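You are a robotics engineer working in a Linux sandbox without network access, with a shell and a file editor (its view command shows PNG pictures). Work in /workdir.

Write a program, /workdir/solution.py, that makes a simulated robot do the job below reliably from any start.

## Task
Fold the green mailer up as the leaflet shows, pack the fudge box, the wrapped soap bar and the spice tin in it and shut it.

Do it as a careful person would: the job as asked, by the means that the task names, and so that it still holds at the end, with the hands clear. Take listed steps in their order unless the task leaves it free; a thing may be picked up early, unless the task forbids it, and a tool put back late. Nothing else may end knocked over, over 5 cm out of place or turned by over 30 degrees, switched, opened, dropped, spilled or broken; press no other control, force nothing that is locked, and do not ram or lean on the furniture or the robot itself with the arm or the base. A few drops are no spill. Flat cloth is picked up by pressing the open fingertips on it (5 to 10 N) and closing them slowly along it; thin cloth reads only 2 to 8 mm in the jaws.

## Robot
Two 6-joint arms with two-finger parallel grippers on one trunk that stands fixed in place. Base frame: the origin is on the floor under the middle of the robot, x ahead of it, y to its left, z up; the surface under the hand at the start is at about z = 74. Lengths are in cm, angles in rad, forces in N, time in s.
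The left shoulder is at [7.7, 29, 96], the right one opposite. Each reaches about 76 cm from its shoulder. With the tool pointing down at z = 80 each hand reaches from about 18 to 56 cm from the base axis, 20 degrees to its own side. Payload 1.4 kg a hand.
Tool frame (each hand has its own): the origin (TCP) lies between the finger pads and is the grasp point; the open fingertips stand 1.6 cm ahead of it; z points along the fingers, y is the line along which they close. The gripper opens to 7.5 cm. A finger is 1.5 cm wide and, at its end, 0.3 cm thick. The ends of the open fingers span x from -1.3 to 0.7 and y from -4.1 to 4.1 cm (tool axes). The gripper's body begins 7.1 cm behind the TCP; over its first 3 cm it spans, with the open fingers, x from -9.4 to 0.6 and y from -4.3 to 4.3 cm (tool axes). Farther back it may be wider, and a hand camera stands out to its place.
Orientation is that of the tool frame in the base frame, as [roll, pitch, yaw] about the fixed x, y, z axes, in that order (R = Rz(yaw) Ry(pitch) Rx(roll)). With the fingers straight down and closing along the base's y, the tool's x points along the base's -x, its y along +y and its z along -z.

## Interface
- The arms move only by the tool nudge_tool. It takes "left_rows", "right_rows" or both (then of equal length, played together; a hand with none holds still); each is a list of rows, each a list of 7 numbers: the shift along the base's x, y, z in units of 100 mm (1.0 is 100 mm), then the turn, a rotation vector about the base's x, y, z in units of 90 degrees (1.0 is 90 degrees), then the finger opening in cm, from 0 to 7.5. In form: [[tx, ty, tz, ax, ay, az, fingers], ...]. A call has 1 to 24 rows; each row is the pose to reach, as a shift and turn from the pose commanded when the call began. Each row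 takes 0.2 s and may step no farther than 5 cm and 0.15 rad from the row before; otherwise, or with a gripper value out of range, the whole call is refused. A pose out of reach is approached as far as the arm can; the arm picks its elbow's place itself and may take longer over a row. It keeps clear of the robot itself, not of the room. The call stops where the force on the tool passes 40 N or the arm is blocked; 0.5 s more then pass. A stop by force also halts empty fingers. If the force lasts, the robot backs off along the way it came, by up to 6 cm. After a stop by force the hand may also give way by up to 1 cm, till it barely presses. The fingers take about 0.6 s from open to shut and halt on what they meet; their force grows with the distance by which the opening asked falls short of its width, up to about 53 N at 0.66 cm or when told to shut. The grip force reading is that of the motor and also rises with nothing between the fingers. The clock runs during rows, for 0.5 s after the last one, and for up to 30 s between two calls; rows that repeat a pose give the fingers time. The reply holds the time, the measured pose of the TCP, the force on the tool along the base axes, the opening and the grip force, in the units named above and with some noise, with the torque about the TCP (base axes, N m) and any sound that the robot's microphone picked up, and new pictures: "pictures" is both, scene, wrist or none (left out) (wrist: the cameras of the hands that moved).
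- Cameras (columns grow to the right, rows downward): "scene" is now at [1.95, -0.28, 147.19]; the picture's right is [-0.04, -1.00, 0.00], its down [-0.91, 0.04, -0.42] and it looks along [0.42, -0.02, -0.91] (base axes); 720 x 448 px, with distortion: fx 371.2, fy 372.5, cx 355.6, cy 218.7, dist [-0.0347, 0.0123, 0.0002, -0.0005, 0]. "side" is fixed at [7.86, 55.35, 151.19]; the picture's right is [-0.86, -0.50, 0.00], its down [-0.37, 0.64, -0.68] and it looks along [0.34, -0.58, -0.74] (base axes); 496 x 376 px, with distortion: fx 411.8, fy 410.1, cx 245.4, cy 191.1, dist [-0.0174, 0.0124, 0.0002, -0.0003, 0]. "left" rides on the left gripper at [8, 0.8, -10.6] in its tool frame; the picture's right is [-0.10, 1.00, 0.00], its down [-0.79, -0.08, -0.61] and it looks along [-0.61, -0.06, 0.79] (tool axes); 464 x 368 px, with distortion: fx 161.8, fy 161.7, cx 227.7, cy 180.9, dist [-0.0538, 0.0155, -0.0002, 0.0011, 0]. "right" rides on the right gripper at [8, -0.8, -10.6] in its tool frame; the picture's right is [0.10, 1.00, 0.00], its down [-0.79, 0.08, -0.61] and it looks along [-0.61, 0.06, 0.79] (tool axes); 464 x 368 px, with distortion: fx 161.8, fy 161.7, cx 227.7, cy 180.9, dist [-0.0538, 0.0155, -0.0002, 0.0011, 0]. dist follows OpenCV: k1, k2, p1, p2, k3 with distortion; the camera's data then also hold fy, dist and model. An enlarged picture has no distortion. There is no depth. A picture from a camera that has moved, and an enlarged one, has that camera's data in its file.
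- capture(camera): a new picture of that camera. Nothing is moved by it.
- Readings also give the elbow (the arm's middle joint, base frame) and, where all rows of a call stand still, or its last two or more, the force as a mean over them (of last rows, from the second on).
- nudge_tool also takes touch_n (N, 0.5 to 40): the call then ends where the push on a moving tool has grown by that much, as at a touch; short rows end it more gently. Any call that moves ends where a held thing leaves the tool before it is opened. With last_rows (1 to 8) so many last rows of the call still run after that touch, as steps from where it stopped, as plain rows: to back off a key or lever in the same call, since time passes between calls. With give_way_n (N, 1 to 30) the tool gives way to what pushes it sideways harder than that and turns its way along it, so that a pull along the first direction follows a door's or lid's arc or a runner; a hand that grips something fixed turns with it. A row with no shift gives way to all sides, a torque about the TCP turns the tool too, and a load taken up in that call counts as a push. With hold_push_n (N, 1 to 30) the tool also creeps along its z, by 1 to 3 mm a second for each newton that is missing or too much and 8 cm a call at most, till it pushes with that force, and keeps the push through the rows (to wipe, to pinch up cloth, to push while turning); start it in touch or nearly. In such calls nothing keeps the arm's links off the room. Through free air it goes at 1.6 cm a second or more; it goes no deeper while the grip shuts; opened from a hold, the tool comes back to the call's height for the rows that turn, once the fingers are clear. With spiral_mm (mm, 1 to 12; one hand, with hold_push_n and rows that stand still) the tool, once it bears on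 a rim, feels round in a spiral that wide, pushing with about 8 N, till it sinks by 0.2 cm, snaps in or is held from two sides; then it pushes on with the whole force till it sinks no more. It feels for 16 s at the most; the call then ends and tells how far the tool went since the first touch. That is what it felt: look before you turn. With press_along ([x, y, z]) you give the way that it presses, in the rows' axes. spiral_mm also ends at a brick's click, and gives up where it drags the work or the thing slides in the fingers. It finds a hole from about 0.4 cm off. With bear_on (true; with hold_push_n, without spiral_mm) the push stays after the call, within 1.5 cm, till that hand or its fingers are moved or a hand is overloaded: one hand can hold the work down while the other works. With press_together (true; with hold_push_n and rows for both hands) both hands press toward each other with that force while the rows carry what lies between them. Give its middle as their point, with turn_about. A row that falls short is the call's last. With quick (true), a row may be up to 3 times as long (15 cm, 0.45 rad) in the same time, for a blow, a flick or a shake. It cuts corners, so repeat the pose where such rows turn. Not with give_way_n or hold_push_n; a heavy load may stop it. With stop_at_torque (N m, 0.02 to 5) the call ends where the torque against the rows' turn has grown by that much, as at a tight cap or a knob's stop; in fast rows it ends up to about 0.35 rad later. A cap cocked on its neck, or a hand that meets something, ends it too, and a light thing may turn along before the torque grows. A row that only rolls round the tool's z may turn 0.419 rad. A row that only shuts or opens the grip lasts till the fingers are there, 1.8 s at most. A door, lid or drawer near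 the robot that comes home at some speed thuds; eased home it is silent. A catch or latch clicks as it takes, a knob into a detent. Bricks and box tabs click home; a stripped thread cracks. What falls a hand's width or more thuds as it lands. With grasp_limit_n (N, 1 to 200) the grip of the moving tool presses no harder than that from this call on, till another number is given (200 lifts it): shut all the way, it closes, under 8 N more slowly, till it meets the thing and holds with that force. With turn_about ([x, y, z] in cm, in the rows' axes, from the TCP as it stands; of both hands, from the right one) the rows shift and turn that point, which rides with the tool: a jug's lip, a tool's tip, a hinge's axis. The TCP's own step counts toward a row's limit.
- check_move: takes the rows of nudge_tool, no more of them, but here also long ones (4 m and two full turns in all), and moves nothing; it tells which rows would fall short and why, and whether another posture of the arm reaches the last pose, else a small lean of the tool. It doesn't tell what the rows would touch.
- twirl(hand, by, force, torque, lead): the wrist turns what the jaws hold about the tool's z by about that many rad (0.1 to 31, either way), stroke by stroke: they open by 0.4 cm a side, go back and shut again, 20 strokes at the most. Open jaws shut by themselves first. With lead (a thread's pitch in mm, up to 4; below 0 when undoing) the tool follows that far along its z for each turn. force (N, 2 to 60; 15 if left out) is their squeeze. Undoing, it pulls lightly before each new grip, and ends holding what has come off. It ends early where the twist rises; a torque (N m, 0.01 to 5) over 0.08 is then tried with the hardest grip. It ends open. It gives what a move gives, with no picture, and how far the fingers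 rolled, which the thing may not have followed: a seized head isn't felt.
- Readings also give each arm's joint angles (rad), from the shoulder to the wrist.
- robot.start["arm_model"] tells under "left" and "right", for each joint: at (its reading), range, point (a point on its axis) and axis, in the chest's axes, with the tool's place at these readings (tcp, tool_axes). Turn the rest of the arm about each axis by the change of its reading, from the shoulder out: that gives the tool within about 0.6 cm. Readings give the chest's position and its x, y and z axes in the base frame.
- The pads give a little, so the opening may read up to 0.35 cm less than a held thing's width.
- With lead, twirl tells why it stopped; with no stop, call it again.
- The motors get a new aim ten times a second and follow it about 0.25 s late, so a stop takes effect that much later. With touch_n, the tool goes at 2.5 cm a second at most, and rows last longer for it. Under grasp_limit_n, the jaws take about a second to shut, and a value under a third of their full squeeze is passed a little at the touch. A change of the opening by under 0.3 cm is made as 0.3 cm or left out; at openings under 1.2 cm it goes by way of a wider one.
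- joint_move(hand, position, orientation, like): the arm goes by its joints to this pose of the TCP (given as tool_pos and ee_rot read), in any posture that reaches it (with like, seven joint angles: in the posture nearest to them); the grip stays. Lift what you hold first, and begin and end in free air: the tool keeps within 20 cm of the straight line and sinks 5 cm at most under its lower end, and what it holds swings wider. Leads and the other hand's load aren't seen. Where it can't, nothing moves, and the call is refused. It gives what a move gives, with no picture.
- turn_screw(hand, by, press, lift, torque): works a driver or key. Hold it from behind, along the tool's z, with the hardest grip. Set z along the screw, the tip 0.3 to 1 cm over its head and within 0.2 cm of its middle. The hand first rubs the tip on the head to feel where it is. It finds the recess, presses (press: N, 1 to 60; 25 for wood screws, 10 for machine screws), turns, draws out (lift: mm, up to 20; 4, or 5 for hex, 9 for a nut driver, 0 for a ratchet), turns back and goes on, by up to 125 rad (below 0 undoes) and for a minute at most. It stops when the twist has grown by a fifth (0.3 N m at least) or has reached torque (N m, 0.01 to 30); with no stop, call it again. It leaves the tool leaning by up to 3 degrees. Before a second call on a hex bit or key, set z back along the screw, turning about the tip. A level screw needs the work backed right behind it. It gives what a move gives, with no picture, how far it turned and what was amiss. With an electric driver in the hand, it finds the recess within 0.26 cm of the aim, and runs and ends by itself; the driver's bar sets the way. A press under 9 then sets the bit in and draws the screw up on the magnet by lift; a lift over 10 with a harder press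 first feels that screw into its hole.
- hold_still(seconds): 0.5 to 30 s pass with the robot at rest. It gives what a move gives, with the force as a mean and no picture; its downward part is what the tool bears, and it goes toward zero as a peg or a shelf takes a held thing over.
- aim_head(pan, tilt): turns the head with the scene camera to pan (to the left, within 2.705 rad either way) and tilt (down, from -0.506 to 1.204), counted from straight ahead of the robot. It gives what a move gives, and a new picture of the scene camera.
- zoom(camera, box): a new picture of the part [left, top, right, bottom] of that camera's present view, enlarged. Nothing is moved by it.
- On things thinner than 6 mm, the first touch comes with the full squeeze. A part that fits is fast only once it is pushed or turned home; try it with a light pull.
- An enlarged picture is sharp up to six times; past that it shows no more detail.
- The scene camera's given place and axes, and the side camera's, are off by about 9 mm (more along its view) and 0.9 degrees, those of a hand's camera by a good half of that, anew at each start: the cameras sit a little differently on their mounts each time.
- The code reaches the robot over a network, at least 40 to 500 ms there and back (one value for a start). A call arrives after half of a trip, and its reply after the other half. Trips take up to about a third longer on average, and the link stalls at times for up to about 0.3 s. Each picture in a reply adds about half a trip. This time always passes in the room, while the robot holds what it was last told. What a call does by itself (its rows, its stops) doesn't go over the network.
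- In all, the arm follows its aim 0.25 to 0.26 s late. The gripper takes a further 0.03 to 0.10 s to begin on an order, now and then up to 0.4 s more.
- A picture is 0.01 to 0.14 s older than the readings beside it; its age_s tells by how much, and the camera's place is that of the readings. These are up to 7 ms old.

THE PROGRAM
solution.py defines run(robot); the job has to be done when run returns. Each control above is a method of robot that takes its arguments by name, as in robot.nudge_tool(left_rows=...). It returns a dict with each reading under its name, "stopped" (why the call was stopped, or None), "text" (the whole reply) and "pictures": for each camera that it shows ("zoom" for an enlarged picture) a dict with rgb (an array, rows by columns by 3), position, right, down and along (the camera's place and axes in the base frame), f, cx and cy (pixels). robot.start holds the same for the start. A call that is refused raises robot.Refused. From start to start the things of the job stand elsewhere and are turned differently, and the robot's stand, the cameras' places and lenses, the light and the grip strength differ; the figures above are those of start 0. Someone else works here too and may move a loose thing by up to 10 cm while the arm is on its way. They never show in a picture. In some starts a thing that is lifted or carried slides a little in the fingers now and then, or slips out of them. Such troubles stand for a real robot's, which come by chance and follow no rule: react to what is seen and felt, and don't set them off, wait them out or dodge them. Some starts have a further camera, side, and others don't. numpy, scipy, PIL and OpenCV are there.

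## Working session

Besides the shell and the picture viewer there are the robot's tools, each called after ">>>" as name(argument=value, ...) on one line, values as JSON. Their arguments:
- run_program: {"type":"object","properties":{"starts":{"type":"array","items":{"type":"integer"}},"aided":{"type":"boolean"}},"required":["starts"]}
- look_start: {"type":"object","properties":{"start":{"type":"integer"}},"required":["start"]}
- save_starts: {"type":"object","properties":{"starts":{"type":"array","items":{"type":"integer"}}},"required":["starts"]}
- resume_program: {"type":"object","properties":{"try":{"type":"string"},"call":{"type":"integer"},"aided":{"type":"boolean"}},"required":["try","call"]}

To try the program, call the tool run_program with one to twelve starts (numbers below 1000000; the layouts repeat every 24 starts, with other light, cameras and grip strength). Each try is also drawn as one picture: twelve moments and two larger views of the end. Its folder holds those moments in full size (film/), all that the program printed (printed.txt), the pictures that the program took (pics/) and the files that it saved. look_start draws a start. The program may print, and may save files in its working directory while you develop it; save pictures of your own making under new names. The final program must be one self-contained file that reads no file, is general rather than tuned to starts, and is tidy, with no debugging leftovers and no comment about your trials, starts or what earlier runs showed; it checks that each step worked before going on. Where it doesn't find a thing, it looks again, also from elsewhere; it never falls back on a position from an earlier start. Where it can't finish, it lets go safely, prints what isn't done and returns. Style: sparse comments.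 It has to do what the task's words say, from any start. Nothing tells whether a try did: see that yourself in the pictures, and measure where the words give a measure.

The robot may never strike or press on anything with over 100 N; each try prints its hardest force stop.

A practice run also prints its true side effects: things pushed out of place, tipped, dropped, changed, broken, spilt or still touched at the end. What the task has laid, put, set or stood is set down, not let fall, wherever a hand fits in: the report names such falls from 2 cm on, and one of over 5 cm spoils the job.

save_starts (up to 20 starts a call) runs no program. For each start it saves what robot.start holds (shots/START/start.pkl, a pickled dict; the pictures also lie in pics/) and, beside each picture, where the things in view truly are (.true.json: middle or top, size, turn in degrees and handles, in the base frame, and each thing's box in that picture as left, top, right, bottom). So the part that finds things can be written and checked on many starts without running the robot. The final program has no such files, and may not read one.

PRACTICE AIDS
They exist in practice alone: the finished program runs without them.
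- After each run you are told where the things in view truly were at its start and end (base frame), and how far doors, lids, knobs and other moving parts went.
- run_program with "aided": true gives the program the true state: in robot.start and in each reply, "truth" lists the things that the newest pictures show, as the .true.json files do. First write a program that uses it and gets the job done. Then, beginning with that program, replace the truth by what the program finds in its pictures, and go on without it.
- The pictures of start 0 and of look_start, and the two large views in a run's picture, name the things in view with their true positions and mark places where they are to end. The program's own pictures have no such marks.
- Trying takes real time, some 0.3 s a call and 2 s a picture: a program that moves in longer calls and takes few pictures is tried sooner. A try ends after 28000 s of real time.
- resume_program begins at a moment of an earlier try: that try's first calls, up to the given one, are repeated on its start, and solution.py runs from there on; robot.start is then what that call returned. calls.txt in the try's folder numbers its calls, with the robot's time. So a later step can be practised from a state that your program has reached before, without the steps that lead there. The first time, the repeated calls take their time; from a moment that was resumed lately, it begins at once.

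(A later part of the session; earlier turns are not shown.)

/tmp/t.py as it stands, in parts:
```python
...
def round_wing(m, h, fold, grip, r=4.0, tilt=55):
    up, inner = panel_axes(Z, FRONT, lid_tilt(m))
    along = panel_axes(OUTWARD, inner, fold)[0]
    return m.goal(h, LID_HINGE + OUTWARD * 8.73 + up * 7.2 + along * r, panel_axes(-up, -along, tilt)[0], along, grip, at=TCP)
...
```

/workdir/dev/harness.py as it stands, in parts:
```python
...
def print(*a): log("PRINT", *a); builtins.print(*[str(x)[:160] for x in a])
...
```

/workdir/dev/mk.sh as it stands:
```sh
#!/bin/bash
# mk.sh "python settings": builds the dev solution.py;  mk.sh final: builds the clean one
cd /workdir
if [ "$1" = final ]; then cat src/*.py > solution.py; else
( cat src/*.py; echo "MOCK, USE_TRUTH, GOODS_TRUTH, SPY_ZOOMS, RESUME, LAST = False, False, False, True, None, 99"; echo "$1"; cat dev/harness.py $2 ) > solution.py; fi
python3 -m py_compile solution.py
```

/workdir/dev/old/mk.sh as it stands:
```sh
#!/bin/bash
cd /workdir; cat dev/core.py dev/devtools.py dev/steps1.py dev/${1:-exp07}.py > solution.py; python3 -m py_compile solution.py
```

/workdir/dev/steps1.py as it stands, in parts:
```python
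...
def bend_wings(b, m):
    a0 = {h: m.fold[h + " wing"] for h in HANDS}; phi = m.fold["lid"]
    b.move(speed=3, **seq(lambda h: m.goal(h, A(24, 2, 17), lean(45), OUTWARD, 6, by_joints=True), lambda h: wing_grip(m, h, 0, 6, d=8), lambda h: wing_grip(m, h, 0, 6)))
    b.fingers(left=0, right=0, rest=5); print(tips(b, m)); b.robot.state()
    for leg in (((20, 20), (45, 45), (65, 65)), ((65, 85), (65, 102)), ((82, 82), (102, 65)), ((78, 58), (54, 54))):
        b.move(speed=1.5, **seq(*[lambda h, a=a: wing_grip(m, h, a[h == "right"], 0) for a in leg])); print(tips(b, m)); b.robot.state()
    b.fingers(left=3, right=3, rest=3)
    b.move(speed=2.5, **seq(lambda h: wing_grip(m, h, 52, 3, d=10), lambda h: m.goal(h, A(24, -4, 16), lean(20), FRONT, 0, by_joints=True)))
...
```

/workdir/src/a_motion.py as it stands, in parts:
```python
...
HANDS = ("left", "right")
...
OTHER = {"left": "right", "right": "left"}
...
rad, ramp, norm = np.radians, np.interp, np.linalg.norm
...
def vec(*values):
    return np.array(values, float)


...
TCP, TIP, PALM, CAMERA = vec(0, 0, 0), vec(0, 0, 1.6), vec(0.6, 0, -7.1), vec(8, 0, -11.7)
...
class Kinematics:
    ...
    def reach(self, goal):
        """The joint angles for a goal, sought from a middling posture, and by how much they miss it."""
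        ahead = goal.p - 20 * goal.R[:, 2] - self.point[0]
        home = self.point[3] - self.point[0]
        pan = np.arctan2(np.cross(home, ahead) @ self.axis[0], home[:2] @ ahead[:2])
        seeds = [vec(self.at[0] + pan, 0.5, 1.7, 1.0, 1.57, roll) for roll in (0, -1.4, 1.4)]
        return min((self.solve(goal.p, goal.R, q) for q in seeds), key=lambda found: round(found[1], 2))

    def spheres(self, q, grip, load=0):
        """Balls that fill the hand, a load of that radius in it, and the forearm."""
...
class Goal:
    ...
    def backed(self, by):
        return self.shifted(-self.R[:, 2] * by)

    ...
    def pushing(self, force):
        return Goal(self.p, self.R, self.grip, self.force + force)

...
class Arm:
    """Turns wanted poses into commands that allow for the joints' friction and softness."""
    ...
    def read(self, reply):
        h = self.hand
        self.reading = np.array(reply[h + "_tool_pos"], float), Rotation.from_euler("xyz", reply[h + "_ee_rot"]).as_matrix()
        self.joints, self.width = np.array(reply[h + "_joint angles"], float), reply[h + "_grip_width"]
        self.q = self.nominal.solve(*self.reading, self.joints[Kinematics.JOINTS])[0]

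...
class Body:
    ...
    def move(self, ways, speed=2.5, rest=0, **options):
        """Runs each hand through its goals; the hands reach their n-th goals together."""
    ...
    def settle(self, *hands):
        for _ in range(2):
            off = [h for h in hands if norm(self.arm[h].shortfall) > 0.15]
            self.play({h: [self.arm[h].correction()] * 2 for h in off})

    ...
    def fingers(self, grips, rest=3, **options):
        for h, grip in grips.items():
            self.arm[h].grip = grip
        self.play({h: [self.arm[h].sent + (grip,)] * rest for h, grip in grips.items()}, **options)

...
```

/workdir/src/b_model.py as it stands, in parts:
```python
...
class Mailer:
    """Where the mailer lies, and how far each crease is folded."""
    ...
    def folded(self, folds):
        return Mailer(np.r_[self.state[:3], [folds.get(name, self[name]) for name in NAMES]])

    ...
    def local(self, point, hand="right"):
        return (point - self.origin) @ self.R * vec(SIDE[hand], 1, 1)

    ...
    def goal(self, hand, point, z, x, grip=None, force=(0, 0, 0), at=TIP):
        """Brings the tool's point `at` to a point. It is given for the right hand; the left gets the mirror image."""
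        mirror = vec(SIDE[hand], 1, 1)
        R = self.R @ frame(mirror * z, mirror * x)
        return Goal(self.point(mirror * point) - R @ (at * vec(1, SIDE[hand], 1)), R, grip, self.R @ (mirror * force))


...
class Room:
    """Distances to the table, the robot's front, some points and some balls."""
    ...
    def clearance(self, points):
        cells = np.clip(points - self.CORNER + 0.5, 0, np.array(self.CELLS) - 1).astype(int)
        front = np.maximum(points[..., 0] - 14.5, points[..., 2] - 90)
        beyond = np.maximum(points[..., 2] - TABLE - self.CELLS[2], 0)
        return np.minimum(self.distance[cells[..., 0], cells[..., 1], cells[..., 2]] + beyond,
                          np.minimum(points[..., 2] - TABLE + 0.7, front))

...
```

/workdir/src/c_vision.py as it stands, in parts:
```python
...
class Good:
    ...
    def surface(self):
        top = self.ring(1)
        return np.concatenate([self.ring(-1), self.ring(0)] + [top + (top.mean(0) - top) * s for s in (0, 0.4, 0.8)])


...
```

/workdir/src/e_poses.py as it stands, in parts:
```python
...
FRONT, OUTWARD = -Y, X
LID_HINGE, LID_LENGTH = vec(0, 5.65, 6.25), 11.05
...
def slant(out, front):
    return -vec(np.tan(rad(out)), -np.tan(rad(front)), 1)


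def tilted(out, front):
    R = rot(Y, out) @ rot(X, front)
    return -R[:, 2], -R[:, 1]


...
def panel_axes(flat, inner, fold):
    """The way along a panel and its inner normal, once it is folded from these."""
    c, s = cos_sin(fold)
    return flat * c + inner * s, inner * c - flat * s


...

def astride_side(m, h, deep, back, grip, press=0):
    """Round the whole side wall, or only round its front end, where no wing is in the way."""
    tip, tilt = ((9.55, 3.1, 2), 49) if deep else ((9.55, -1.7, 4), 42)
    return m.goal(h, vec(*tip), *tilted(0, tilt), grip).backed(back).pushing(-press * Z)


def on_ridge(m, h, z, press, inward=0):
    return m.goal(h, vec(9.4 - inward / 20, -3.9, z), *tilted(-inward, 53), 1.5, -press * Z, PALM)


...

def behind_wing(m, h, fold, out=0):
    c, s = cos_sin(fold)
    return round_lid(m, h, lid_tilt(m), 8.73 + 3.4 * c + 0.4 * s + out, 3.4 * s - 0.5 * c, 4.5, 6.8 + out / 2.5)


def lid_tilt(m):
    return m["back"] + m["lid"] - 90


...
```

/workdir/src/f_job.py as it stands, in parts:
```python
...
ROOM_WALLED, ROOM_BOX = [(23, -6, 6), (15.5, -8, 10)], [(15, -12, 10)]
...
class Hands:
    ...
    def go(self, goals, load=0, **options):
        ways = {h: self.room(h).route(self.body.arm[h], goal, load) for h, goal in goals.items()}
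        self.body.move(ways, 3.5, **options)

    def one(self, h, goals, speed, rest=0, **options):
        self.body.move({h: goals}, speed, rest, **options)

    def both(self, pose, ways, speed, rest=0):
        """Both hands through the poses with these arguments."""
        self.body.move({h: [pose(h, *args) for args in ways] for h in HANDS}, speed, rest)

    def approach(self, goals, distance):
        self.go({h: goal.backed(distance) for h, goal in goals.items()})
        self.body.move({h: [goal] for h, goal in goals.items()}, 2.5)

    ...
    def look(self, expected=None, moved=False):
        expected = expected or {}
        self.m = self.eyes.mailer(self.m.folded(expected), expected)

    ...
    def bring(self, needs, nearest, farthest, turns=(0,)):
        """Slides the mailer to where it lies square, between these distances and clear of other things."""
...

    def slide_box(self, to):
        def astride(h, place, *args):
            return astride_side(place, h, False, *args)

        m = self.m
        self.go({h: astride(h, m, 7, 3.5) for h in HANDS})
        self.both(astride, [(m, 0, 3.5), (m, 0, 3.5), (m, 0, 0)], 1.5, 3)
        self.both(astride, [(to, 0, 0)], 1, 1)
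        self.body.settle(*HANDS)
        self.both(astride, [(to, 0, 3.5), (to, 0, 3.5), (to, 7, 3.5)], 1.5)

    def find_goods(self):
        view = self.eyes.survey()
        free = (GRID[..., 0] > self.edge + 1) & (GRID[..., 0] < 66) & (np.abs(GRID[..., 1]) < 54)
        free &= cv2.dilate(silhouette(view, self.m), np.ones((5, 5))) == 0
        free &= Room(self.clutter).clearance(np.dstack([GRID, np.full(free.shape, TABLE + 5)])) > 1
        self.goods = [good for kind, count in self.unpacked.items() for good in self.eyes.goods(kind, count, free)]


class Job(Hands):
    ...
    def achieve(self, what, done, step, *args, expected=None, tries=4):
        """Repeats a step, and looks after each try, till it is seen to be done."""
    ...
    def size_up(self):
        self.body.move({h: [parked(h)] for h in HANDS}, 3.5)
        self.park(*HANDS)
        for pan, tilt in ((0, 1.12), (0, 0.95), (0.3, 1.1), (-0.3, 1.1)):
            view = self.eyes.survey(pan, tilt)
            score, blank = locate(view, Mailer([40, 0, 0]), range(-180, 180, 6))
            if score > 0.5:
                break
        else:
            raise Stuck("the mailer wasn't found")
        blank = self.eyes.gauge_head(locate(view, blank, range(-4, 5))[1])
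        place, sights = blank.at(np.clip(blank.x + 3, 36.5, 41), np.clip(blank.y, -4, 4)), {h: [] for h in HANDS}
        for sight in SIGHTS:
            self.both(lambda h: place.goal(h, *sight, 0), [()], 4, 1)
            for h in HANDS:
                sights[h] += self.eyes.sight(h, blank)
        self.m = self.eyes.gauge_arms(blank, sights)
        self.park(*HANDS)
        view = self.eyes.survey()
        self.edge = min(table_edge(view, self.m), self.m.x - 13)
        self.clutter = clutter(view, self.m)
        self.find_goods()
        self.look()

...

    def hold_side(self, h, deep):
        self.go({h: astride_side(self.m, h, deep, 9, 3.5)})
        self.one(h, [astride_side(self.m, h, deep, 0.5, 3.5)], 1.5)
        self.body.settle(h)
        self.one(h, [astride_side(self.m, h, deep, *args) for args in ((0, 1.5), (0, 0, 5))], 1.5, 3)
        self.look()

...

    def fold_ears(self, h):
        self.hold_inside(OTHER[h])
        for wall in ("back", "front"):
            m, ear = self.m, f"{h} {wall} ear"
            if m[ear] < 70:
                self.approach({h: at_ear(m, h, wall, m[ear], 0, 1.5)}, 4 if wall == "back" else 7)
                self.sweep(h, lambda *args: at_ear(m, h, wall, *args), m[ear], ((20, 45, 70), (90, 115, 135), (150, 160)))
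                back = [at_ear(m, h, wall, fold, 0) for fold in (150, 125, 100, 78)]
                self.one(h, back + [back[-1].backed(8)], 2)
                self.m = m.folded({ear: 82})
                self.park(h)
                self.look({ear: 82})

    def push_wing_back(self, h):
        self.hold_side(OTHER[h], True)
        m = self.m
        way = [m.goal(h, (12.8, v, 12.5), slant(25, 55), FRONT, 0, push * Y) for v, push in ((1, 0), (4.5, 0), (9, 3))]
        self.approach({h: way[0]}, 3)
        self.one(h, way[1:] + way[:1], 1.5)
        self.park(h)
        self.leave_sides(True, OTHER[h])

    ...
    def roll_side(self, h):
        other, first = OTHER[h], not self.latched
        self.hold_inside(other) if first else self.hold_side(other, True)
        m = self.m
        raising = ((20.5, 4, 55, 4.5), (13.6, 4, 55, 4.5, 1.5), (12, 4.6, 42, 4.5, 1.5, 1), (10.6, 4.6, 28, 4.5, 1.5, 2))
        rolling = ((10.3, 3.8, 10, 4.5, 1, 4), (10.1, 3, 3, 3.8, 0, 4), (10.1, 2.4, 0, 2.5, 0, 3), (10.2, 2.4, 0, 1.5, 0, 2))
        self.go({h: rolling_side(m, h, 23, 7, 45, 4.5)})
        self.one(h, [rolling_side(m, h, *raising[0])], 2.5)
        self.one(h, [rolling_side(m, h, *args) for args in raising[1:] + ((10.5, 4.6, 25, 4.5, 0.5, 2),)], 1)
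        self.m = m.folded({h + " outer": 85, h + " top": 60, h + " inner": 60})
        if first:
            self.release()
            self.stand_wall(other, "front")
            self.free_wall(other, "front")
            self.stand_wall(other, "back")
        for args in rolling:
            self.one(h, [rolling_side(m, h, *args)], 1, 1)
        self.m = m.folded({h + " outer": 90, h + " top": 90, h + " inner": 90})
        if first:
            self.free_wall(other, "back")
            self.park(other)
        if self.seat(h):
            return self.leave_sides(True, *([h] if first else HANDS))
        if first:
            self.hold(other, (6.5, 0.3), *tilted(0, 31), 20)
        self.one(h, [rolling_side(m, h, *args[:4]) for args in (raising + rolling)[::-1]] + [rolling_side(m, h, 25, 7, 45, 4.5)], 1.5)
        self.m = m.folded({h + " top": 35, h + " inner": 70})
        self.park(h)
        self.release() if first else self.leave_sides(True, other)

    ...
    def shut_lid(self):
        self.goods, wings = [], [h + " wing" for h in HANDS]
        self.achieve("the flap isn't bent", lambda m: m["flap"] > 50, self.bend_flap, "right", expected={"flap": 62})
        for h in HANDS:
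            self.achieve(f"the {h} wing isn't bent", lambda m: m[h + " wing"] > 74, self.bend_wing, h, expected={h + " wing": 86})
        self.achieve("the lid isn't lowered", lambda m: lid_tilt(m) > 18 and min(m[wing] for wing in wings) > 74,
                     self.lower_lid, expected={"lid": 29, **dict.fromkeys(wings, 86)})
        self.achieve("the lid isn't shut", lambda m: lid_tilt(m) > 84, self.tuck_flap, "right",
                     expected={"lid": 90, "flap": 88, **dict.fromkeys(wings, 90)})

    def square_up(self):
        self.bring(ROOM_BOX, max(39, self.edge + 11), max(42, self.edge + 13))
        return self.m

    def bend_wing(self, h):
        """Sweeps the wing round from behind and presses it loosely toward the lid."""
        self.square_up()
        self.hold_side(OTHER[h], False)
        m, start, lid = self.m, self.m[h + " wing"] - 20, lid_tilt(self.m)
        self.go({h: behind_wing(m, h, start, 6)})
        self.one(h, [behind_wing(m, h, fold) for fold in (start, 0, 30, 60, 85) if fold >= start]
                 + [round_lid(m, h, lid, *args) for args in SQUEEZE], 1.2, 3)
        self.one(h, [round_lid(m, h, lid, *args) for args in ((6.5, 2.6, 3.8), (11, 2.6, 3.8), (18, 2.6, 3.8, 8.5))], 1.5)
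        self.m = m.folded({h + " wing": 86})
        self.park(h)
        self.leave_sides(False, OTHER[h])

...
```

```bash
cd /workdir; sed -n 455,480p dev/steps1.py; sed -n 612,670p dev/steps1.py; grep -n "==" runs/086_start7/log.txt; awk '/^== 17/,0' runs/086_start7/log.txt | cut -c1-200 | head -70
```

```text
    b.move(speed=1.5, **{h: [goal(to + up, K, width + 0.7)]})
    b.move(speed=3, **{h: [m.goal(h, A(6, -7, 13), slant(0, 10), FRONT, 7.5), m.goal(h, A(26, -7, 14), A(0, 0, -1), FRONT, 7.5, by_joints=True)]})
    m = see(b, "packed", 18, side=False); t = b.robot.things[name]; print(m.R.T @ (A(*t["centre"]) - m.origin), t["yaw"], t["tilt"])
    return m
def lid_axes(phi):
    a = rad(phi); return A(0, -np.sin(a), np.cos(a)), A(0, -np.cos(a), -np.sin(a))
LID_HINGE = A(0, 5.65, 6.25)
def wing_at(phi, alpha, d, r):
    up, inner = lid_axes(phi); along = OUTWARD * np.cos(rad(alpha)) + inner * np.sin(rad(alpha)); normal = inner * np.cos(rad(alpha)) - OUTWARD * np.sin(rad(alpha))
    return LID_HINGE + A(8.73, 0, 0) + up * r + along * d, along, normal, up
def wing_grip(m, h, alpha, grip, d=4.0, slope=55, phi=0, **k):
    p, along, normal, up = wing_at(phi, alpha, d, 7.2)
    z = -(up * np.cos(rad(slope)) + along * np.sin(rad(slope)))
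    return m.goal(h, p, z, along, grip, at=A(0, 0, 0), **k)
def flap_grip(m, h, phi, theta, grip, s=3.3, u=3, skew=0, press=0, **k):
    e = lid_axes(theta)[0]; p = LID_HINGE + lid_axes(phi)[0] * 11.05 + e * s + A(u, 0, 0)
    return m.goal(h, p, -(e * np.cos(rad(skew)) + OUTWARD * np.sin(rad(skew))), OUTWARD * (1 if skew < 20 else -1), grip, A(0, 0, -press), at=A(0, 0, 0), **k)
def bend_wings(b, m):
    a0 = {h: m.fold[h + " wing"] for h in HANDS}; phi = m.fold["lid"]
    b.move(speed=3, **seq(lambda h: m.goal(h, A(24, 2, 17), lean(45), OUTWARD, 6, by_joints=True), lambda h: wing_grip(m, h, 0, 6, d=8), lambda h: wing_grip(m, h, 0, 6)))
    b.fingers(left=0, right=0, rest=5); print(tips(b, m)); b.robot.state()
    for leg in (((20, 20), (45, 45), (65, 65)), ((65, 85), (65, 102)), ((82, 82), (102, 65)), ((78, 58), (54, 54))):
        b.move(speed=1.5, **seq(*[lambda h, a=a: wing_grip(m, h, a[h == "right"], 0) for a in leg])); print(tips(b, m)); b.robot.state()
    b.fingers(left=3, right=3, rest=3)
    b.move(speed=2.5, **seq(lambda h: wing_grip(m, h, 52, 3, d=10), lambda h: m.goal(h, A(24, -4, 16), lean(20), FRONT, 0, by_joints=True)))
def bend_flap(b, m, h):
    for leg in ([(76, 6.5, 4, 5, 4.6), (78, 6.5, 5, 5, 7.5)], [(86, 6.5, 7, 0)], [(93, 6.5, 12, -5)]):
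        b.move(speed=1, rest=2, **{h: [on_lid(m, h, *p) for p in leg]}); print(tips(b, m, [h])); b.robot.state()
    b.move(speed=2, **{h: [on_lid(m, h, 90), raised(on_lid(m, h, 90), 8)]})
def lower_lid(b, m, g=2.1, off=0):
    p0 = m.fold["lid"]
    def go(speed, *ps, rest=0, **k):
        b.move(speed=speed, rest=rest, **seq(*[lambda h, p=p: jaws(m, h, p[0], p[1], p[2] + off, p[3], **k) for p in ps])); print(tips(b, m)); b.robot.state()
    b.move(speed=3, **seq(lambda h: jaws(m, h, p0, 21, 3, 4.5, r=10, by_joints=True), lambda h: jaws(m, h, p0, 14, 3, 4.5)))
    b.settle(*HANDS)
    go(1, (p0, 11.5, 3, 4.5), (p0, 8.7, 2.9, 4.3))
    go(1, (p0, 7, 2.6, 3.6), (p0, 5.9, g - 0.15, g), rest=1)
    for ps in ((12, 25), (40, 52, 60)):
        b.move(speed=1.5, **seq(*[lambda h, p=p: jaws(m, h, p, 5.9, g - 0.15 + off, g, force=-lid_axes(p)[0] * 1.5 + lid_axes(p)[1] * np.interp(p, [0, 55], [0.3, 1.8])) for p in ps])); print(tips(b, m)); b.robot.state()
    go(1, (50, 5.9, g, g + 0.2), (38, 6.5, 2.6, 3.8), rest=1)
    go(1, (38, 11, 2.4, 3.8))
    b.move(speed=3, **seq(lambda h: jaws(m, h, 35, 20, 2.2, 3.8), lambda h: m.goal(h, A(24, -3, 16), lean(25), FRONT, 7.5, by_joints=True)))
def tuck(b, m, h):
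    p0, b0 = m.fold["lid"], m.fold["flap"]; p1 = max(p0, 30)
    b.move(speed=3, **{h: [m.goal(h, A(18, -6, 20), slant(20, 20), OUTWARD, 7.5, by_joints=True), corner(m, h, p0, b0, 3.8, 7.5, 3.5, least=20, by_joints=True), corner(m, h, p0, b0, 3.8, 7.5, 0.5, least=15)]}); print(tips(b, m, [h])); b.robot.state()
    for p, q, s, r, f in ((p1 + 8, 85, 3.8, 7, 1), (p1 + 12, 105, 3.7, 7, 1.5), (48, 124, 3.7, 7, 2), (60, 125, 3.6, 7, 3), (71, 125, 3.5, 7, 4)):
        b.move(speed=1, rest=1, **{h: [corner(m, h, p, q, s, r, press=f)]}); print(tips(b, m, [h])); b.robot.state()
    see(b, "", 16); checkpoint(b, "tucked")
    for leg in ([(73, 7, 4, 8, 4.6), (76, 7, 5, 3, 7.5)], [(86, 7, 7, 0)], [(93, 7, 12, -3)]):
        b.move(speed=1, rest=2, **{h: [on_lid(m, h, *p) for p in leg]}); print(tips(b, m, [h])); b.robot.state()
    b.move(speed=2, **{h: [on_lid(m, h, 90), raised(on_lid(m, h, 90), 8)]})
def corner(m, h, phi, beta, s, r, gap=0, press=0, least=0, dv=0, dz=0, **k):
    front = flap_point(phi, beta, s)[0]; up, down = lid_axes(phi)
    d = LID_HINGE + up * r - down * 0.15 - front; tilt = max(least, np.degrees(np.arctan2(d[2], d[1])))
    reach = d @ down / (A(0, np.cos(rad(tilt)), np.sin(rad(tilt))) @ down)
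    z, x = across(tilt, 16); grip = min(7.5, reach + gap)
    return m.goal(h, front + A(0, dv, dz), z, x, grip, A(0, 0, -press), at=A(0, grip / 2, 1.6), **k)
def tuck(b, m, h, **off):
    p0, b0 = m.fold["lid"], m.fold["flap"]; p1 = max(p0, 30)
    g = corner(m, h, p0, b0, 4, 5, 4, least=15, **off)
    b.move(speed=3, **{h: [m.goal(h, A(18, -6, 20), slant(20, 20), OUTWARD, 7.5, by_joints=True), backed(g, 3, by_joints=True), g]}); print(tips(b, m, [h])); b.robot.state()
    for p, q, s, r, gap, f, least in ((p1 + 8, 85, 4.1, 5, 1.5, 1, 8), (p1 + 12, 102, 4.2, 5, 0.7, 1.5, 0), (46, 114, 4.2, 5, 0, 1.5, 0), (50, 122, 4.1, 5, 0, 2, 0), (60, 122, 3.9, 5.5, 0, 3, 0), (71, 122, 3.6, 6, 0, 4, 0)):
        b.move(speed=1, rest=1, **{h: [corner(m, h, p, q, s, r, gap, f, least, **off)]}); print(tips(b, m, [h])); b.robot.state()
    see(b, "", 16); checkpoint(b, "tucked")
    for leg in ([(73, 6.3, 4, 8, 5.3), (76, 6.5, 5, 3, 7.5)], [(86, 7, 7, 0)], [(93, 7, 12, -3)]):
        b.move(speed=1, rest=2, **{h: [on_lid(m, h, *p) for p in leg]}); print(tips(b, m, [h])); b.robot.state()
    b.move(speed=2, **{h: [on_lid(m, h, 90), raised(on_lid(m, h, 90), 8)]})
1:== 13 roll_side ('left',) call 406 t 733
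43:== 13 roll_side ('left',) call 455 t 834
63:== 14 pack ('block', 5.4) call 478 t 880
82:== 15 pack ('block', -5.4) call 502 t 922
100:== 16 pack ('tin', 0) call 525 t 965
118:== 17 bend_wings () call 546 t 1004
126:== 18 bend_flap ('right',) call 557 t 1031
134:== 19 lower_lid () call 567 t 1056
144:== 19 lower_lid () call 579 t 1083
161:== 19 lower_lid () call 602 t 1135
178:== 19 lower_lid () call 625 t 1189
== 17 bend_wings () call 546 t 1004
 [547] l[16.7  6.2 12.3] d[-0.3  0.   0.2] g6.0 r[16.6  6.  12.3] d[-0.2  0.   0.2] g6.0 | 
 [548] l[11.4  5.8 12.1] d[-0.   0.2  0.5] g6.0 r[11.2  5.7 12.1] d[0.2 0.2 0.4] g6.0 | 
 [549] l[11.4  6.  12.1] d[0.  0.  0.5] g0.2 r[11.2  5.9 12.1] d[0.2 0.  0.4] g0.2 | soap[-5.   0.1  1.3]t0
 [551] l[10.5  3.3 12.2] d[-0.2  0.4  0.4] g0.2 r[10.3  3.4 12.2] d[0.  0.4 0.4] g0.2 | box(40.4,1.7,3) LW=55 RW=53 fudge[ 5.2 -0.8  1.4]t0 spice[ 0.4 -1.3  1.3]t0
 [552] l[10.4  3.4 12.4] d[-0.1  0.3  0.2] g3.0 r[10.3  3.5 12.3] d[0.  0.2 0.3] g3.0 | LW=48 RW=50
 [553] l[14.  -1.1 12.7] d[0.1 0.2 0.1] g3.0 r[14.  -1.  12.7] d[0.  0.1 0.1] g3.0 | 
LOOK[557] (40.3,1.7,3) front=89 back=89 LO=90 LT=93 LI=86 LFE=90 LBE=90 LW=48 RO=90 RT=86 RI=93 RFE=90? RBE=90? RW=50
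== 18 bend_flap ('right',) call 557 t 1031
 [558] r[ 2.8  2.  24.3] d[0.2 0.  0.1] g6.0 | 
 [559] r[ 3.1  4.7 19.7] d[-0.1  0.2  0.1] g6.0 | 
 [560] r[ 3.  5. 20.] d[ 0.   0.3 -0.2] g0.2 | lid=4 flap=7
 [561] r[ 3.   3.7 17.6] d[0.  0.2 0.2] g0.2 | box(40.8,1.7,3) lid=1 flap=83
 [562] r[ 4.7 -1.2  8.3] d[-1.7  2.2  3.9] g7.0 | flap=70
 [563] r[ 2.9 -2.6 20.1] d[ 0.1 -0.2 -0. ] g7.0 | flap=62
LOOK[567] (40.8,1.6,3) front=89 back=90 flap=62 LO=90 LT=93 LI=86 LFE=90 LBE=90 LW=48 RO=90 RT=86 RI=93 RFE=90? RBE=90? RW=50
== 19 lower_lid () call 567 t 1056
 [568] l[18.1  5.5 14.8] d[-0.1 -0.5 -0.1] g4.5 r[18.2  5.4 14.8] d[-0.2 -0.3 -0. ] g4.5 | 
 [569] l[13.9  4.9 12.6] d[0.1 0.1 0.4] g4.5 r[13.8  4.8 12.6] d[0.2 0.2 0.5] g4.5 | 
 [570] l[14.1  5.2 13. ] d[-0.1 -0.2  0. ] g4.5 r[13.9  4.9 12.9] d[0.1 0.2 0.2] g4.5 | 
 [571] l[14.   4.7 13.2] d[-0.   0.4 -0.1] g4.5 r[13.9  5.1 12.9] d[ 0.1 -0.1  0.1] g4.5 | 
 [572] l[ 6.   4.7 13.1] d[-0.1  0.2 -0. ] g2.0 r[ 6.1  4.9 12.8] d[-0.2 -0.1  0.3] g2.1 | box(38.0,2.2,5) back=91 fudge[ 4.8 -2.6  1.3]t0 soap[-5.5 -2.7  1.3]t0 spice[ 0.  -3.4  1.3]t0
 [573] l[ 6.4 -1.3  7.4] d[-0.5  0.6  1.5] g2.0 r[ 6.5 -0.7  7.5] d[-0.6  0.   1.4] g2.1 | box(31.3,1.7,11) fudge[ 5.  -8.6  1.3]t0 soap[-5.6 -9.5  1.3]t0 spice[ 0.2 -9.7  1.3]t0
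 [574] l[ 6.5  0.9 11.2] d[0. 0. 0.] g3.8 r[ 6.3  0.9 11. ] d[ 0.2 -0.   0.2] g3.8 | 
 [575] l[18.1  1.6 11.6] d[-0.1 -0.1  0.1] g3.8 r[18.   1.8 11.7] d[ 0.  -0.3 -0.1] g3.8 | 
LOOK[579] (31.3,1.7,11) front=89 back=91 flap=62 LO=90 LT=93 LI=86 LFE=90 LBE=90 LW=47 RO=90 RT=86 RI=93 RFE=90 RBE=90? RW=49
== 19 lower_lid () call 579 t 1083
 [581] l[7.9 4.2 8.6] d[ 1.7 -8.  -0.1] g3.5 r[10.6  0.9  9.4] d[-1.  -4.7 -0.9] g3.5 | box(31.8,1.9,9) base=8 lid=-3 fudge[5.5 0.7 2. ]t8 soap[-5.   1.6  2. ]t8 spice[0.7 0.4 2.1]t8
 [582] l[8.1 7.6 6.6] d[ 1.4 -4.5 -4.1] g0.7 r[10.3  3.6  2.8] d[-0.8 -0.5 -0.3] g0.9 | box(35.9,1.6,7) base=0 RI=95 fudge[6.6 4.2 1.3]t0 soap[-3.9  5.6  1.3]t0 spice[1.7 4.2 1.3]t0
 [583] l[ 4.5 16.1  6.6] d[ 1.1 -3.  -4.1] g0.7 r[13.7  9.8  2.8] d[-0.5 -0.2 -0.3] g0.9 | box(43.6,-0.3,-1) fudge[ 9.7 10.7  1.3]t0 soap[-0.5 13.5  1.3]t0 spice[ 5.  11.4  1.3]t0
 [584] l[ 4.3 15.9  6.4] d[ 1.2 -2.8 -3.9] g0.7 r[13.7  9.8  2.8] d[-0.4 -0.2 -0.3] g0.9 | 
 [585] l[ 4.4 16.   6.4] d[ 1.1 -2.8 -3.9] g0.7 r[13.5  9.7  2.8] d[-0.2 -0.2 -0.3] g0.9 | 
 [586] l[7.6 5.8 7.8] d[-0.8  0.6  0.7] g3.5 r[12.   2.8  8.4] d[-0.1 -0.   0.1] g3.5 | box(42.2,0.1,3) LT=92 RT=84 fudge[ 8.5 10.1  1.3]t0 soap[-1.2 11.9  1.3]t0 spice[ 3.7 10.4  1.3]t0
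LOOK[590] (42.2,0.1,3) front=89 back=89 flap=68 LO=90 LT=92 LI=88 LFE=90 LBE=90 LW=47 RO=90 RT=84 RI=96 RFE=90 RBE=90? RW=49
 [591] l[18.2  5.1 14.5] d[-0.2  0.1  0.3] g4.5 r[18.2  5.  14.5] d[-0.2  0.1  0.2] g4.5 | 
 [592] l[13.9  4.5 12.7] d[0.1 0.6 0.4] g4.5 r[13.8  4.6 12.3] d[0.2 0.5 0.8] g4.5 | 
 [593] l[14.   5.4 13. ] d[ 0.  -0.3  0.1] g4.5 r[13.9  5.2 13. ] d[ 0.1 -0.1  0.1] g4.5 | 
 [594] l[14.   4.8 13.1] d[ 0.   0.3 -0. ] g4.5 r[13.9  5.1 13.3] d[ 0.1  0.  -0.2] g4.5 | 
 [595] l[ 6.1  4.9 12.6] d[-0.2  0.1  0.5] g2.1 r[ 6.   5.1 13.1] d[-0.1 -0.1 -0. ] g2.1 | box(39.8,-0.6,2) lid=2 fudge[ 5.4 -2.2  1.3]t0 soap[-4.5 -1.8  1.3]t0 spice[ 0.6 -2.5  1.3]t0
 [596] l[ 6.5 -0.8  7.5] d[-0.6  0.1  1.4] g2.1 r[ 6.3 -0.8  7.7] d[-0.4  0.1  1.2] g2.1 | box(32.9,-0.6,-2) fudge[ 5.2 -9.2  1.3]t0 soap[-4.9 -8.1  1.3]t0 spice[ 0.2 -9.1  1.3]t0
 [597] l[ 6.4  0.9 11.1] d[0.1 0.  0.1] g3.8 r[ 6.5  0.9 11. ] d[ 0.  -0.   0.1] g3.8 | 
 [598] l[18.   1.5 11.6] d[0.  0.  0.1] g3.8 r[18.   1.6 11.8] d[-0.  -0.1 -0.1] g3.8 | 
LOOK[602] (32.9,-0.6,-2) front=89 back=91 flap=68 LO=90 LT=92 LI=88 LFE=90 LBE=90 LW=47 RO=90 RT=83 RI=96 RFE=90? RBE=90? RW=49
== 19 lower_lid () call 602 t 1135
 [604] l[10.3  0.9  8.4] d[-0.8 -4.7  0.1] g3.5 r[9.3 1.5 8.7] d[ 0.3 -5.3 -0.2] g3.5 | box(33.5,-0.0,-0) lid=-2 fudge[4.3 1.2 1.3]t0 soap[-5.9  1.2  1.3]t0 spice[-0.6  0.7  1.3]t0
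 [605] l[9.5 3.5 2.7] d[ 0.  -0.4 -0.3] g0.9 r[9.6 3.  2.5] d[-0.1  0.1  0. ] g0.9 | box(33.9,-0.6,-1) LI=89 LW=35 RW=40 fudge[4.9 1.6 1.3]t0 soap[-5.3  1.7  1.3]t0 spice[-0.1  1.1  1.3]t0
 [606] l[10.8 10.   2.7] d[-0.3 -0.2 -0.2] g0.9 r[ 8.5 10.2  2.5] d[0.  0.3 0. ] g0.9 | box(40.7,0.1,1) fudge[3.7 8.5 1.3]t0 soap[-6.4  8.3  1.3]t0 spice[-1.3  7.9  1.3]t0
 [607] l[10.5  9.9  2.7] d[ 0.  -0.1 -0.2] g0.9 r[ 8.6 10.4  2.5] d[-0.   0.1  0. ] g0.9 | 
 [608] l[10.5 10.   2.7] d[ 0.  -0.2 -0.2] g0.9 | 
 [609] l[10.4  2.8  8.4] d[-0.1  0.1  0.1] g3.5 r[8.8 3.9 8.6] d[-0.  -0.3 -0.1] g3.5 | 
LOOK[613] (40.9,0.1,1) front=89 back=89 flap=70 LO=90 LT=90 LI=89 LFE=90 LBE=90 LW=36 RO=90 RT=82 RI=97 RFE=90 RBE=90? RW=38
 [614] l[18.   5.4 14.7] d[-0.  -0.2  0. ] g4.5 r[18.2  5.6 14.7] d[-0.2 -0.4  0.1] g4.5 | 
 [615] l[13.8  4.6 12.5] d[0.2 0.5 0.5] g4.5 r[14.   4.5 12.4] d[0.  0.6 0.7] g4.5 | 
 [616] l[13.8  5.3 13. ] d[ 0.2 -0.2  0.1] g4.5 r[13.9  5.4 13. ] d[ 0.1 -0.2  0. ] g4.5 | 
 [617] l[14.   5.  13.3] d[ 0.   0.2 -0.2] g4.5 r[13.9  5.2 13.2] d[ 0.1 -0.1 -0.2] g4.5 | 
 [618] l[ 6.3  5.2 12.6] d[-0.4 -0.1  0.4] g2.1 r[ 6.4  5.3 12.5] d[-0.5 -0.3  0.6] g2.1 | box(41.3,-1.0,1) LW=23 RW=26 fudge[5.9 0.9 1.3]t0 soap[-3.8  1.1  1.3]t0 spice[1.1 0.6 1.3]t0
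 [619] l[6.3 0.1 9.7] d[-0.4 -0.8 -0.8] g2.1 r[ 6.8  0.8 10.1] d[-0.9 -1.4 -1.2] g2.1 | box(40.3,-0.9,3) lid=45 LW=6 RT=96 RI=85 RW=9 fudge[ 5.8 -0.   1.3]t0 soap[-3.9 -0.   1.3]t0 spice[ 0.9 -0.5  1.
 [620] l[ 6.5  1.  11.1] d[ 0.  -0.1  0.1] g3.8 r[ 6.3  0.9 11.2] d[ 0.2 -0.  -0. ] g3.8 | box(39.8,-0.4,3) lid=24 LW=21 RW=24 fudge[ 5.3 -0.5  1.3]t0 soap[-4.4 -0.5  1.3]t0
 [621] l[18.   1.7 11.7] d[-0.  -0.2 -0. ] g3.8 r[18.   1.8 11.7] d[-0.  -0.3 -0.1] g3.8 | 
LOOK[625] (39.8,-0.4,2) front=89 back=91 lid=23 flap=69 LO=90 LT=92 LI=88 LFE=90 LBE=90 LW=21 RO=90 RT=95 RI=86 RFE=90 RBE=90? RW=24
== 19 lower_lid () call 625 t 1189
 [626] l[18.1  1.1 13.2] d[-0.1  0.4  0.4] g4.5 r[18.1  1.3 13.3] d[-0.1  0.2  0.4] g4.5 | 
 [627] l[13.8  1.5 12. ] d[0.2 0.7 0.2] g4.5 r[14.   1.7 12.1] d[-0.   0.5  0. ] g4.5 | 
 [628] l[14.   2.6 12.2] d[-0.  -0.4 -0. ] g4.5 r[14.1  2.7 12.2] d[-0.1 -0.5 -0.1] g4.5 | 
 [629] l[14.1  2.1 11.9] d[-0.1  0.1  0.2] g4.5 r[14.   2.1 12.1] d[0. 0. 0.] g4.5 | 
 [630] l[ 6.1  2.1 12.1] d[-0.2 -0.1  0. ] g2.1 r[ 5.9  2.1 12. ] d[-0.  -0.1  0.1] g2.1 | spice[-0.1  0.1  1.3]t0
 [631] l[ 6.2 -0.6  8.5] d[-0.3 -0.1  0.3] g2.2 r[ 6.1 -0.6  8.6] d[-0.2 -0.1  0.3] g2.1 | box(39.2,-0.4,2) lid=57 LI=86 LW=-3 RW=-1 fudge[ 4.9 -0.1  1.3]t0
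 [632] l[ 6.5  0.9 11.2] d[ 0.  -0.  -0.1] g3.8 r[ 6.4  0.9 11. ] d[0.1 0.  0.1] g3.8 | lid=28 LW=16 RW=18 spice[-0.  -0.5  1.3]t0
 [633] l[18.1  1.7 11.5] d[-0.1 -0.2  0.1] g3.8 r[18.   1.6 11.7] d[ 0.  -0.1 -0.1] g3.8 | 
LOOK[637] (39.1,-0.4,2) front=89 back=91 lid=28 flap=69 LO=90 LT=93 LI=86 LFE=90 LBE=90 LW=16 RO=90 RT=95 RI=85 RFE=90 RBE=90? RW=18
```

```bash
cd /workdir; python3 - <<'EOF'
import re
p='src/e_poses.py'; s=open(p).read()
a=s.index('def astride_side'); b=s.index('def on_ridge')
s=s[:a]+'''def astride_side(m, h, back, grip, press=0):
    return m.goal(h, vec(9.55, 3.1, 2), *tilted(0, 49), grip).backed(back).pushing(-press * Z)


def astride_front(m, h, grip):
    return m.goal(h, vec(3.2, -5.65, 3.8), slant(18, 4), OUTWARD, grip)


'''+s[b:]
a=s.index('def behind_wing'); b=s.index('def lid_tilt')
s=s[:a]+'''def round_wing(m, h, fold, grip, r=4):
    up, inner = panel_axes(Z, FRONT, lid_tilt(m))
    along = panel_axes(OUTWARD, inner, fold)[0]
    return m.goal(h, LID_HINGE + OUTWARD * 8.73 + up * 7.2 + along * r, panel_axes(-up, -along, 52)[0], along, grip, at=TCP)


'''+s[b:]
open(p,'w').write(s)

p='src/f_job.py'; s=open(p).read()
a=s.index('    def slide_box'); b=s.index('    def find_goods')
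s=s[:a]+'''    def slide_box(self, to):
        m, h = self.m, "left" if self.m.y + to.y > 0 else "right"
        self.approach({h: astride_front(m, h, 4.5)}, 7)
        self.one(h, [astride_front(m, h, grip) for grip in (2, 0)], 1, 3)
        self.one(h, [astride_front(to, h, 0)], 1, 1)
        self.body.settle(h)
        self.body.fingers({h: 3})
        self.one(h, [astride_front(to, h, 3).backed(7)], 2)

'''+s[b:]
a=s.index('    def hold_side'); b=s.index('    def fold_ears')
s=s[:a]+'''    def hold_side(self, h):
        self.go({h: astride_side(self.m, h, 9, 3.5)})
        self.one(h, [astride_side(self.m, h, 0.5, 3.5)], 1.5)
        self.body.settle(h)
        self.one(h, [astride_side(self.m, h, *args) for args in ((0, 1.5), (0, 0, 5))], 1.5, 3)
        self.look()

    def leave_sides(self, *hands):
        self.body.fingers(dict.fromkeys(hands, 3))
        self.body.move({h: [astride_side(self.m, h, back, 3) for back in (0.7, 9)] for h in hands}, 1.5)

'''+s[b:]
s=s.replace('self.hold_side(OTHER[h], True)','self.hold_side(OTHER[h])').replace('self.hold_side(other, True)','self.hold_side(other)').replace('self.leave_sides(True, ','self.leave_sides(')
a=s.index('    def bend_wing(self, h)'); b=s.index('    def bend_flap')
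s=s[:a]+'''    def bend_wings(self):
        """Grips both wings and turns them far in by turns, one hand holding the mailer for the other."""
        m = self.square_up()

        def wing(h, left, right, grip=0, r=4):
            return round_wing(m, h, max(left if h == "left" else right, min(m[h + " wing"], 45 if grip == 0 else 90)), grip, r)

        self.go({h: wing(h, -20, -20, 6, 9) for h in HANDS})
        self.both(wing, [(-20, -20, 6)], 2.5)
        self.both(wing, [(-20, -20, 2), (-20, -20)], 1, 4)
        self.both(wing, [(20, 20), (30, 45), (30, 70), (30, 95), (30, 115), (30, 132)], 1.5, 1)
        self.both(wing, [(30, 105), (45, 75), (75, 50), (95, 45), (115, 45), (132, 45)], 1.5, 1)
        self.both(wing, [(105, 55), (85, 68), (70, 70)], 1.5)
        self.body.fingers(dict.fromkeys(HANDS, 3))
        self.both(wing, [(68, 68, 3, 10)], 2.5)
        self.m = m.folded({h + " wing": 66 for h in HANDS})

'''+s[b:]
a=s.index('        self.achieve("the flap isn\'t bent"'); b=s.index('        self.achieve("the lid isn\'t lowered"')
s=s[:a]+'''        self.achieve("the wings aren't bent", lambda m: min(m[wing] for wing in wings) > 54, self.bend_wings,
                     expected=dict.fromkeys(wings, 66))
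        self.achieve("the flap isn't bent", lambda m: m["flap"] > 50, self.bend_flap, "right", expected={"flap": 62})
'''+s[b:]
s=s.replace('self.bring(ROOM_BOX, max(39, self.edge + 11), max(42, self.edge + 13))\n        return self.m','self.bring(ROOM_BOX, max(38.5, self.edge + 11), max(43, self.edge + 13))\n        return self.m')
open(p,'w').write(s)
EOF
python3 dev/mock.py 7 22
```

```text
layout 7
FINISHED
steps 1 2 3 4 5 6 7 8 9 11 13 14 15 16 17 18 19 20 t 751
   6 fold_ears: left keepout 0.0
   6 fold_ears: right keepout 0.0
   13 roll_side: right keepout 0.0
   17 bend_wings: arms gap -0.8
   cpu 17
layout 22
FINISHED
steps 1 2 3 4 5 6 7 8 9 11 13 14 15 16 17 18 19 20 t 756
   2 start_creases: left IK miss 5.1
   2 start_creases: right IK miss 5.1
   4 raise_back: left IK miss 2.0
   17 bend_wings: arms gap -1.0
   cpu 16
```

```bash
cd /workdir; cat > /tmp/q.py <<'EOF'
import glob,pickle
exec("".join(open(f).read() for f in sorted(glob.glob("/workdir/src/*.py"))))
start=pickle.load(open("/workdir/shots/7/start.pkl","rb")); arm={h:Arm(h,start) for h in HANDS}
m=Mailer([40,0,0]).folded({"front":90,"back":90,**{f"{h} {p}":90 for h in HANDS for p in("outer","top","inner","front ear","back ear")}})
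def rw(h,fold,t,r=4,up_=7.2):
    up, inner = panel_axes(Z, FRONT, 0); along = panel_axes(OUTWARD, inner, fold)[0]
    return m.goal(h, LID_HINGE + OUTWARD * 8.73 + up * up_ + along * r, panel_axes(-up, -along, t)[0], along, 0, at=TCP)
for f,t,f2,t2 in ((132,52,45,52),(132,52,30,52),(132,40,45,52),(132,30,45,52),(132,40,45,65),(132,30,45,65),(140,30,45,65),(140,20,45,65),(75,52,50,52),(125,45,45,60),(70,52,70,52)):
    (q,mi),(q2,mi2)=arm["right"].kin.reach(rw("right",f,t)),arm["left"].kin.reach(rw("left",f2,t2))
    c1,r1=arm["right"].kin.spheres(q,0.2);c2,r2=arm["left"].kin.spheres(q2,0.2)
    d=norm(c1[:,None]-c2,axis=-1)-r1[:,None]-r2; i,j=np.unravel_index(d.argmin(),d.shape)
    room=Room(m.folded({"right wing":0,"left wing":0}).surface()); cl=(room.clearance(c1)-r1)[20:]
    print(f,t,f2,t2,"miss",round(mi,2),round(mi2,2),"gap",d.min().round(1),m.local(c1[i]).round(0),m.local(c2[j]).round(0),"box",cl.min().round(1),m.local(c1[20+cl.argmin()]).round(0),q.round(1))
EOF
python3 /tmp/q.py
```

```text
132 52 45 52 miss 0.0 0.0 gap 1.2 [-4. -2. 27.] [-10.  -1.  25.] box 0.6 [ 5.  4. 23.] [0.8 0.7 1.5 1.  2.5 1.5]
132 52 30 52 miss 0.0 0.0 gap 2.8 [-4. -2. 27.] [-12.  -0.  25.] box 0.6 [ 5.  4. 23.] [0.8 0.7 1.5 1.  2.5 1.5]
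132 40 45 52 miss 0.0 0.0 gap 3.9 [-2.  0. 29.] [-10.  -1.  25.] box -0.3 [ 7.  5. 22.] [0.7 0.6 1.5 1.  2.3 1.5]
132 30 45 52 miss 0.0 0.0 gap 6.4 [-3. -7. 19.] [-12.  -3.  22.] box -1.4 [ 8.  6. 22.] [0.7 0.6 1.4 1.  2.1 1.4]
132 40 45 65 miss 0.0 0.0 gap 6.2 [-2.  0. 29.] [-12.  -3.  24.] box -0.3 [ 7.  5. 22.] [0.7 0.6 1.5 1.  2.3 1.5]
132 30 45 65 miss 0.0 0.0 gap 6.9 [-3. -7. 19.] [-13.  -4.  21.] box -1.4 [ 8.  6. 22.] [0.7 0.6 1.4 1.  2.1 1.4]
140 30 45 65 miss 0.0 0.0 gap 4.8 [-5. -6. 19.] [-13.  -4.  21.] box -1.4 [ 8.  6. 22.] [0.7 0.7 1.3 1.1 2.1 1.6]
140 20 45 65 miss 0.0 0.0 gap 5.0 [-4. -5. 21.] [-12.  -3.  24.] box -1.4 [ 8.  6. 21.] [0.6 0.7 1.3 1.1 1.9 1.5]
75 52 50 52 miss 0.0 0.0 gap 13.2 [ 7. -1. 25.] [-10.  -1.  25.] box 2.9 [ 9.  2. 23.] [ 0.6  0.2  2.4 -0.2  1.8  0.2]
125 45 45 60 miss 0.0 0.0 gap 5.2 [-1. -2. 29.] [-11.  -2.  25.] box 0.6 [ 6.  4. 23.] [0.8 0.6 1.6 0.8 2.3 1.3]
70 52 70 52 miss 0.0 0.0 gap 11.4 [ 7. -1. 25.] [-7. -1. 25.] box 2.9 [ 9.  2. 23.] [ 0.6  0.1  2.4 -0.3  1.7  0.1]
```

```bash
cd /workdir; python3 - <<'EOF'
p='src/e_poses.py'; s=open(p).read()
s=s.replace('def round_wing(m, h, fold, grip, r=4):','def round_wing(m, h, fold, tilt, grip, r=4):').replace('panel_axes(-up, -along, 52)[0], along, grip, at=TCP)','panel_axes(-up, -along, tilt)[0], along, grip, at=TCP)')
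open(p,'w').write(s)
p='src/f_job.py'; s=open(p).read()
a=s.index('    def bend_wings(self)'); b=s.index('    def bend_flap')
s=s[:a]+'''    def bend_wing(self, hand):
        """Grips the wing and turns it far in, while the other hand holds the mailer by the other wing."""
        m = self.square_up()
        start = {h: m[h + " wing"] for h in HANDS}

        def wing(h, fold, grip, r=4):
            if h == hand:
                return round_wing(m, h, max(fold, start[h]), 51, grip, r)
            return round_wing(m, h, min(start[h], max(start[h] - 22, 175 - fold, 45) - 0), 70, grip, r)

        self.go({h: wing(h, -20, 6, 9) for h in HANDS})
        self.both(wing, [(-20, 6)], 2.5)
        self.both(wing, [(-20, 2), (-20, 0)], 1, 4)
        self.both(wing, [(fold, 0) for fold in (20, 45, 70, 95, 115, 132)], 1.5, 2)
        self.both(wing, [(fold, 0) for fold in (105, 85, 70)], 1.5)
        self.body.fingers(dict.fromkeys(HANDS, 3))
        self.both(wing, [(68, 3, 10)], 2.5)
        self.m = m.folded({hand + " wing": 66})

'''.replace(", 45) - 0)", "))")+s[b:]
a=s.index('        self.achieve("the wings aren\'t bent"'); b=s.index('        self.achieve("the flap isn\'t bent"')
s=s[:a]+'''        for h in HANDS:
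            self.achieve(f"the {h} wing isn't bent", lambda m: m[h + " wing"] > 55, self.bend_wing, h, expected={h + " wing": 66})
'''+s[b:]
open(p,'w').write(s)
EOF
grep -n "175 - fold" src/f_job.py; python3 dev/mock.py 7; dev/mk.sh "USE_TRUTH=True; GOODS_TRUTH=False; RESUME=('088_start7',17); LAST=21"
```

```text
542:            return round_wing(m, h, min(start[h], max(start[h] - 22, 175 - fold)), 70, grip, r)
layout 7
FINISHED
steps 1 2 3 4 5 6 7 8 9 11 13 14 15 16 17 18 19 20 21 t 777
   6 fold_ears: left keepout 0.0
   6 fold_ears: right keepout 0.0
   13 roll_side: right keepout 0.0
   18 bend_wing: arms gap -3.8
   cpu 17
```

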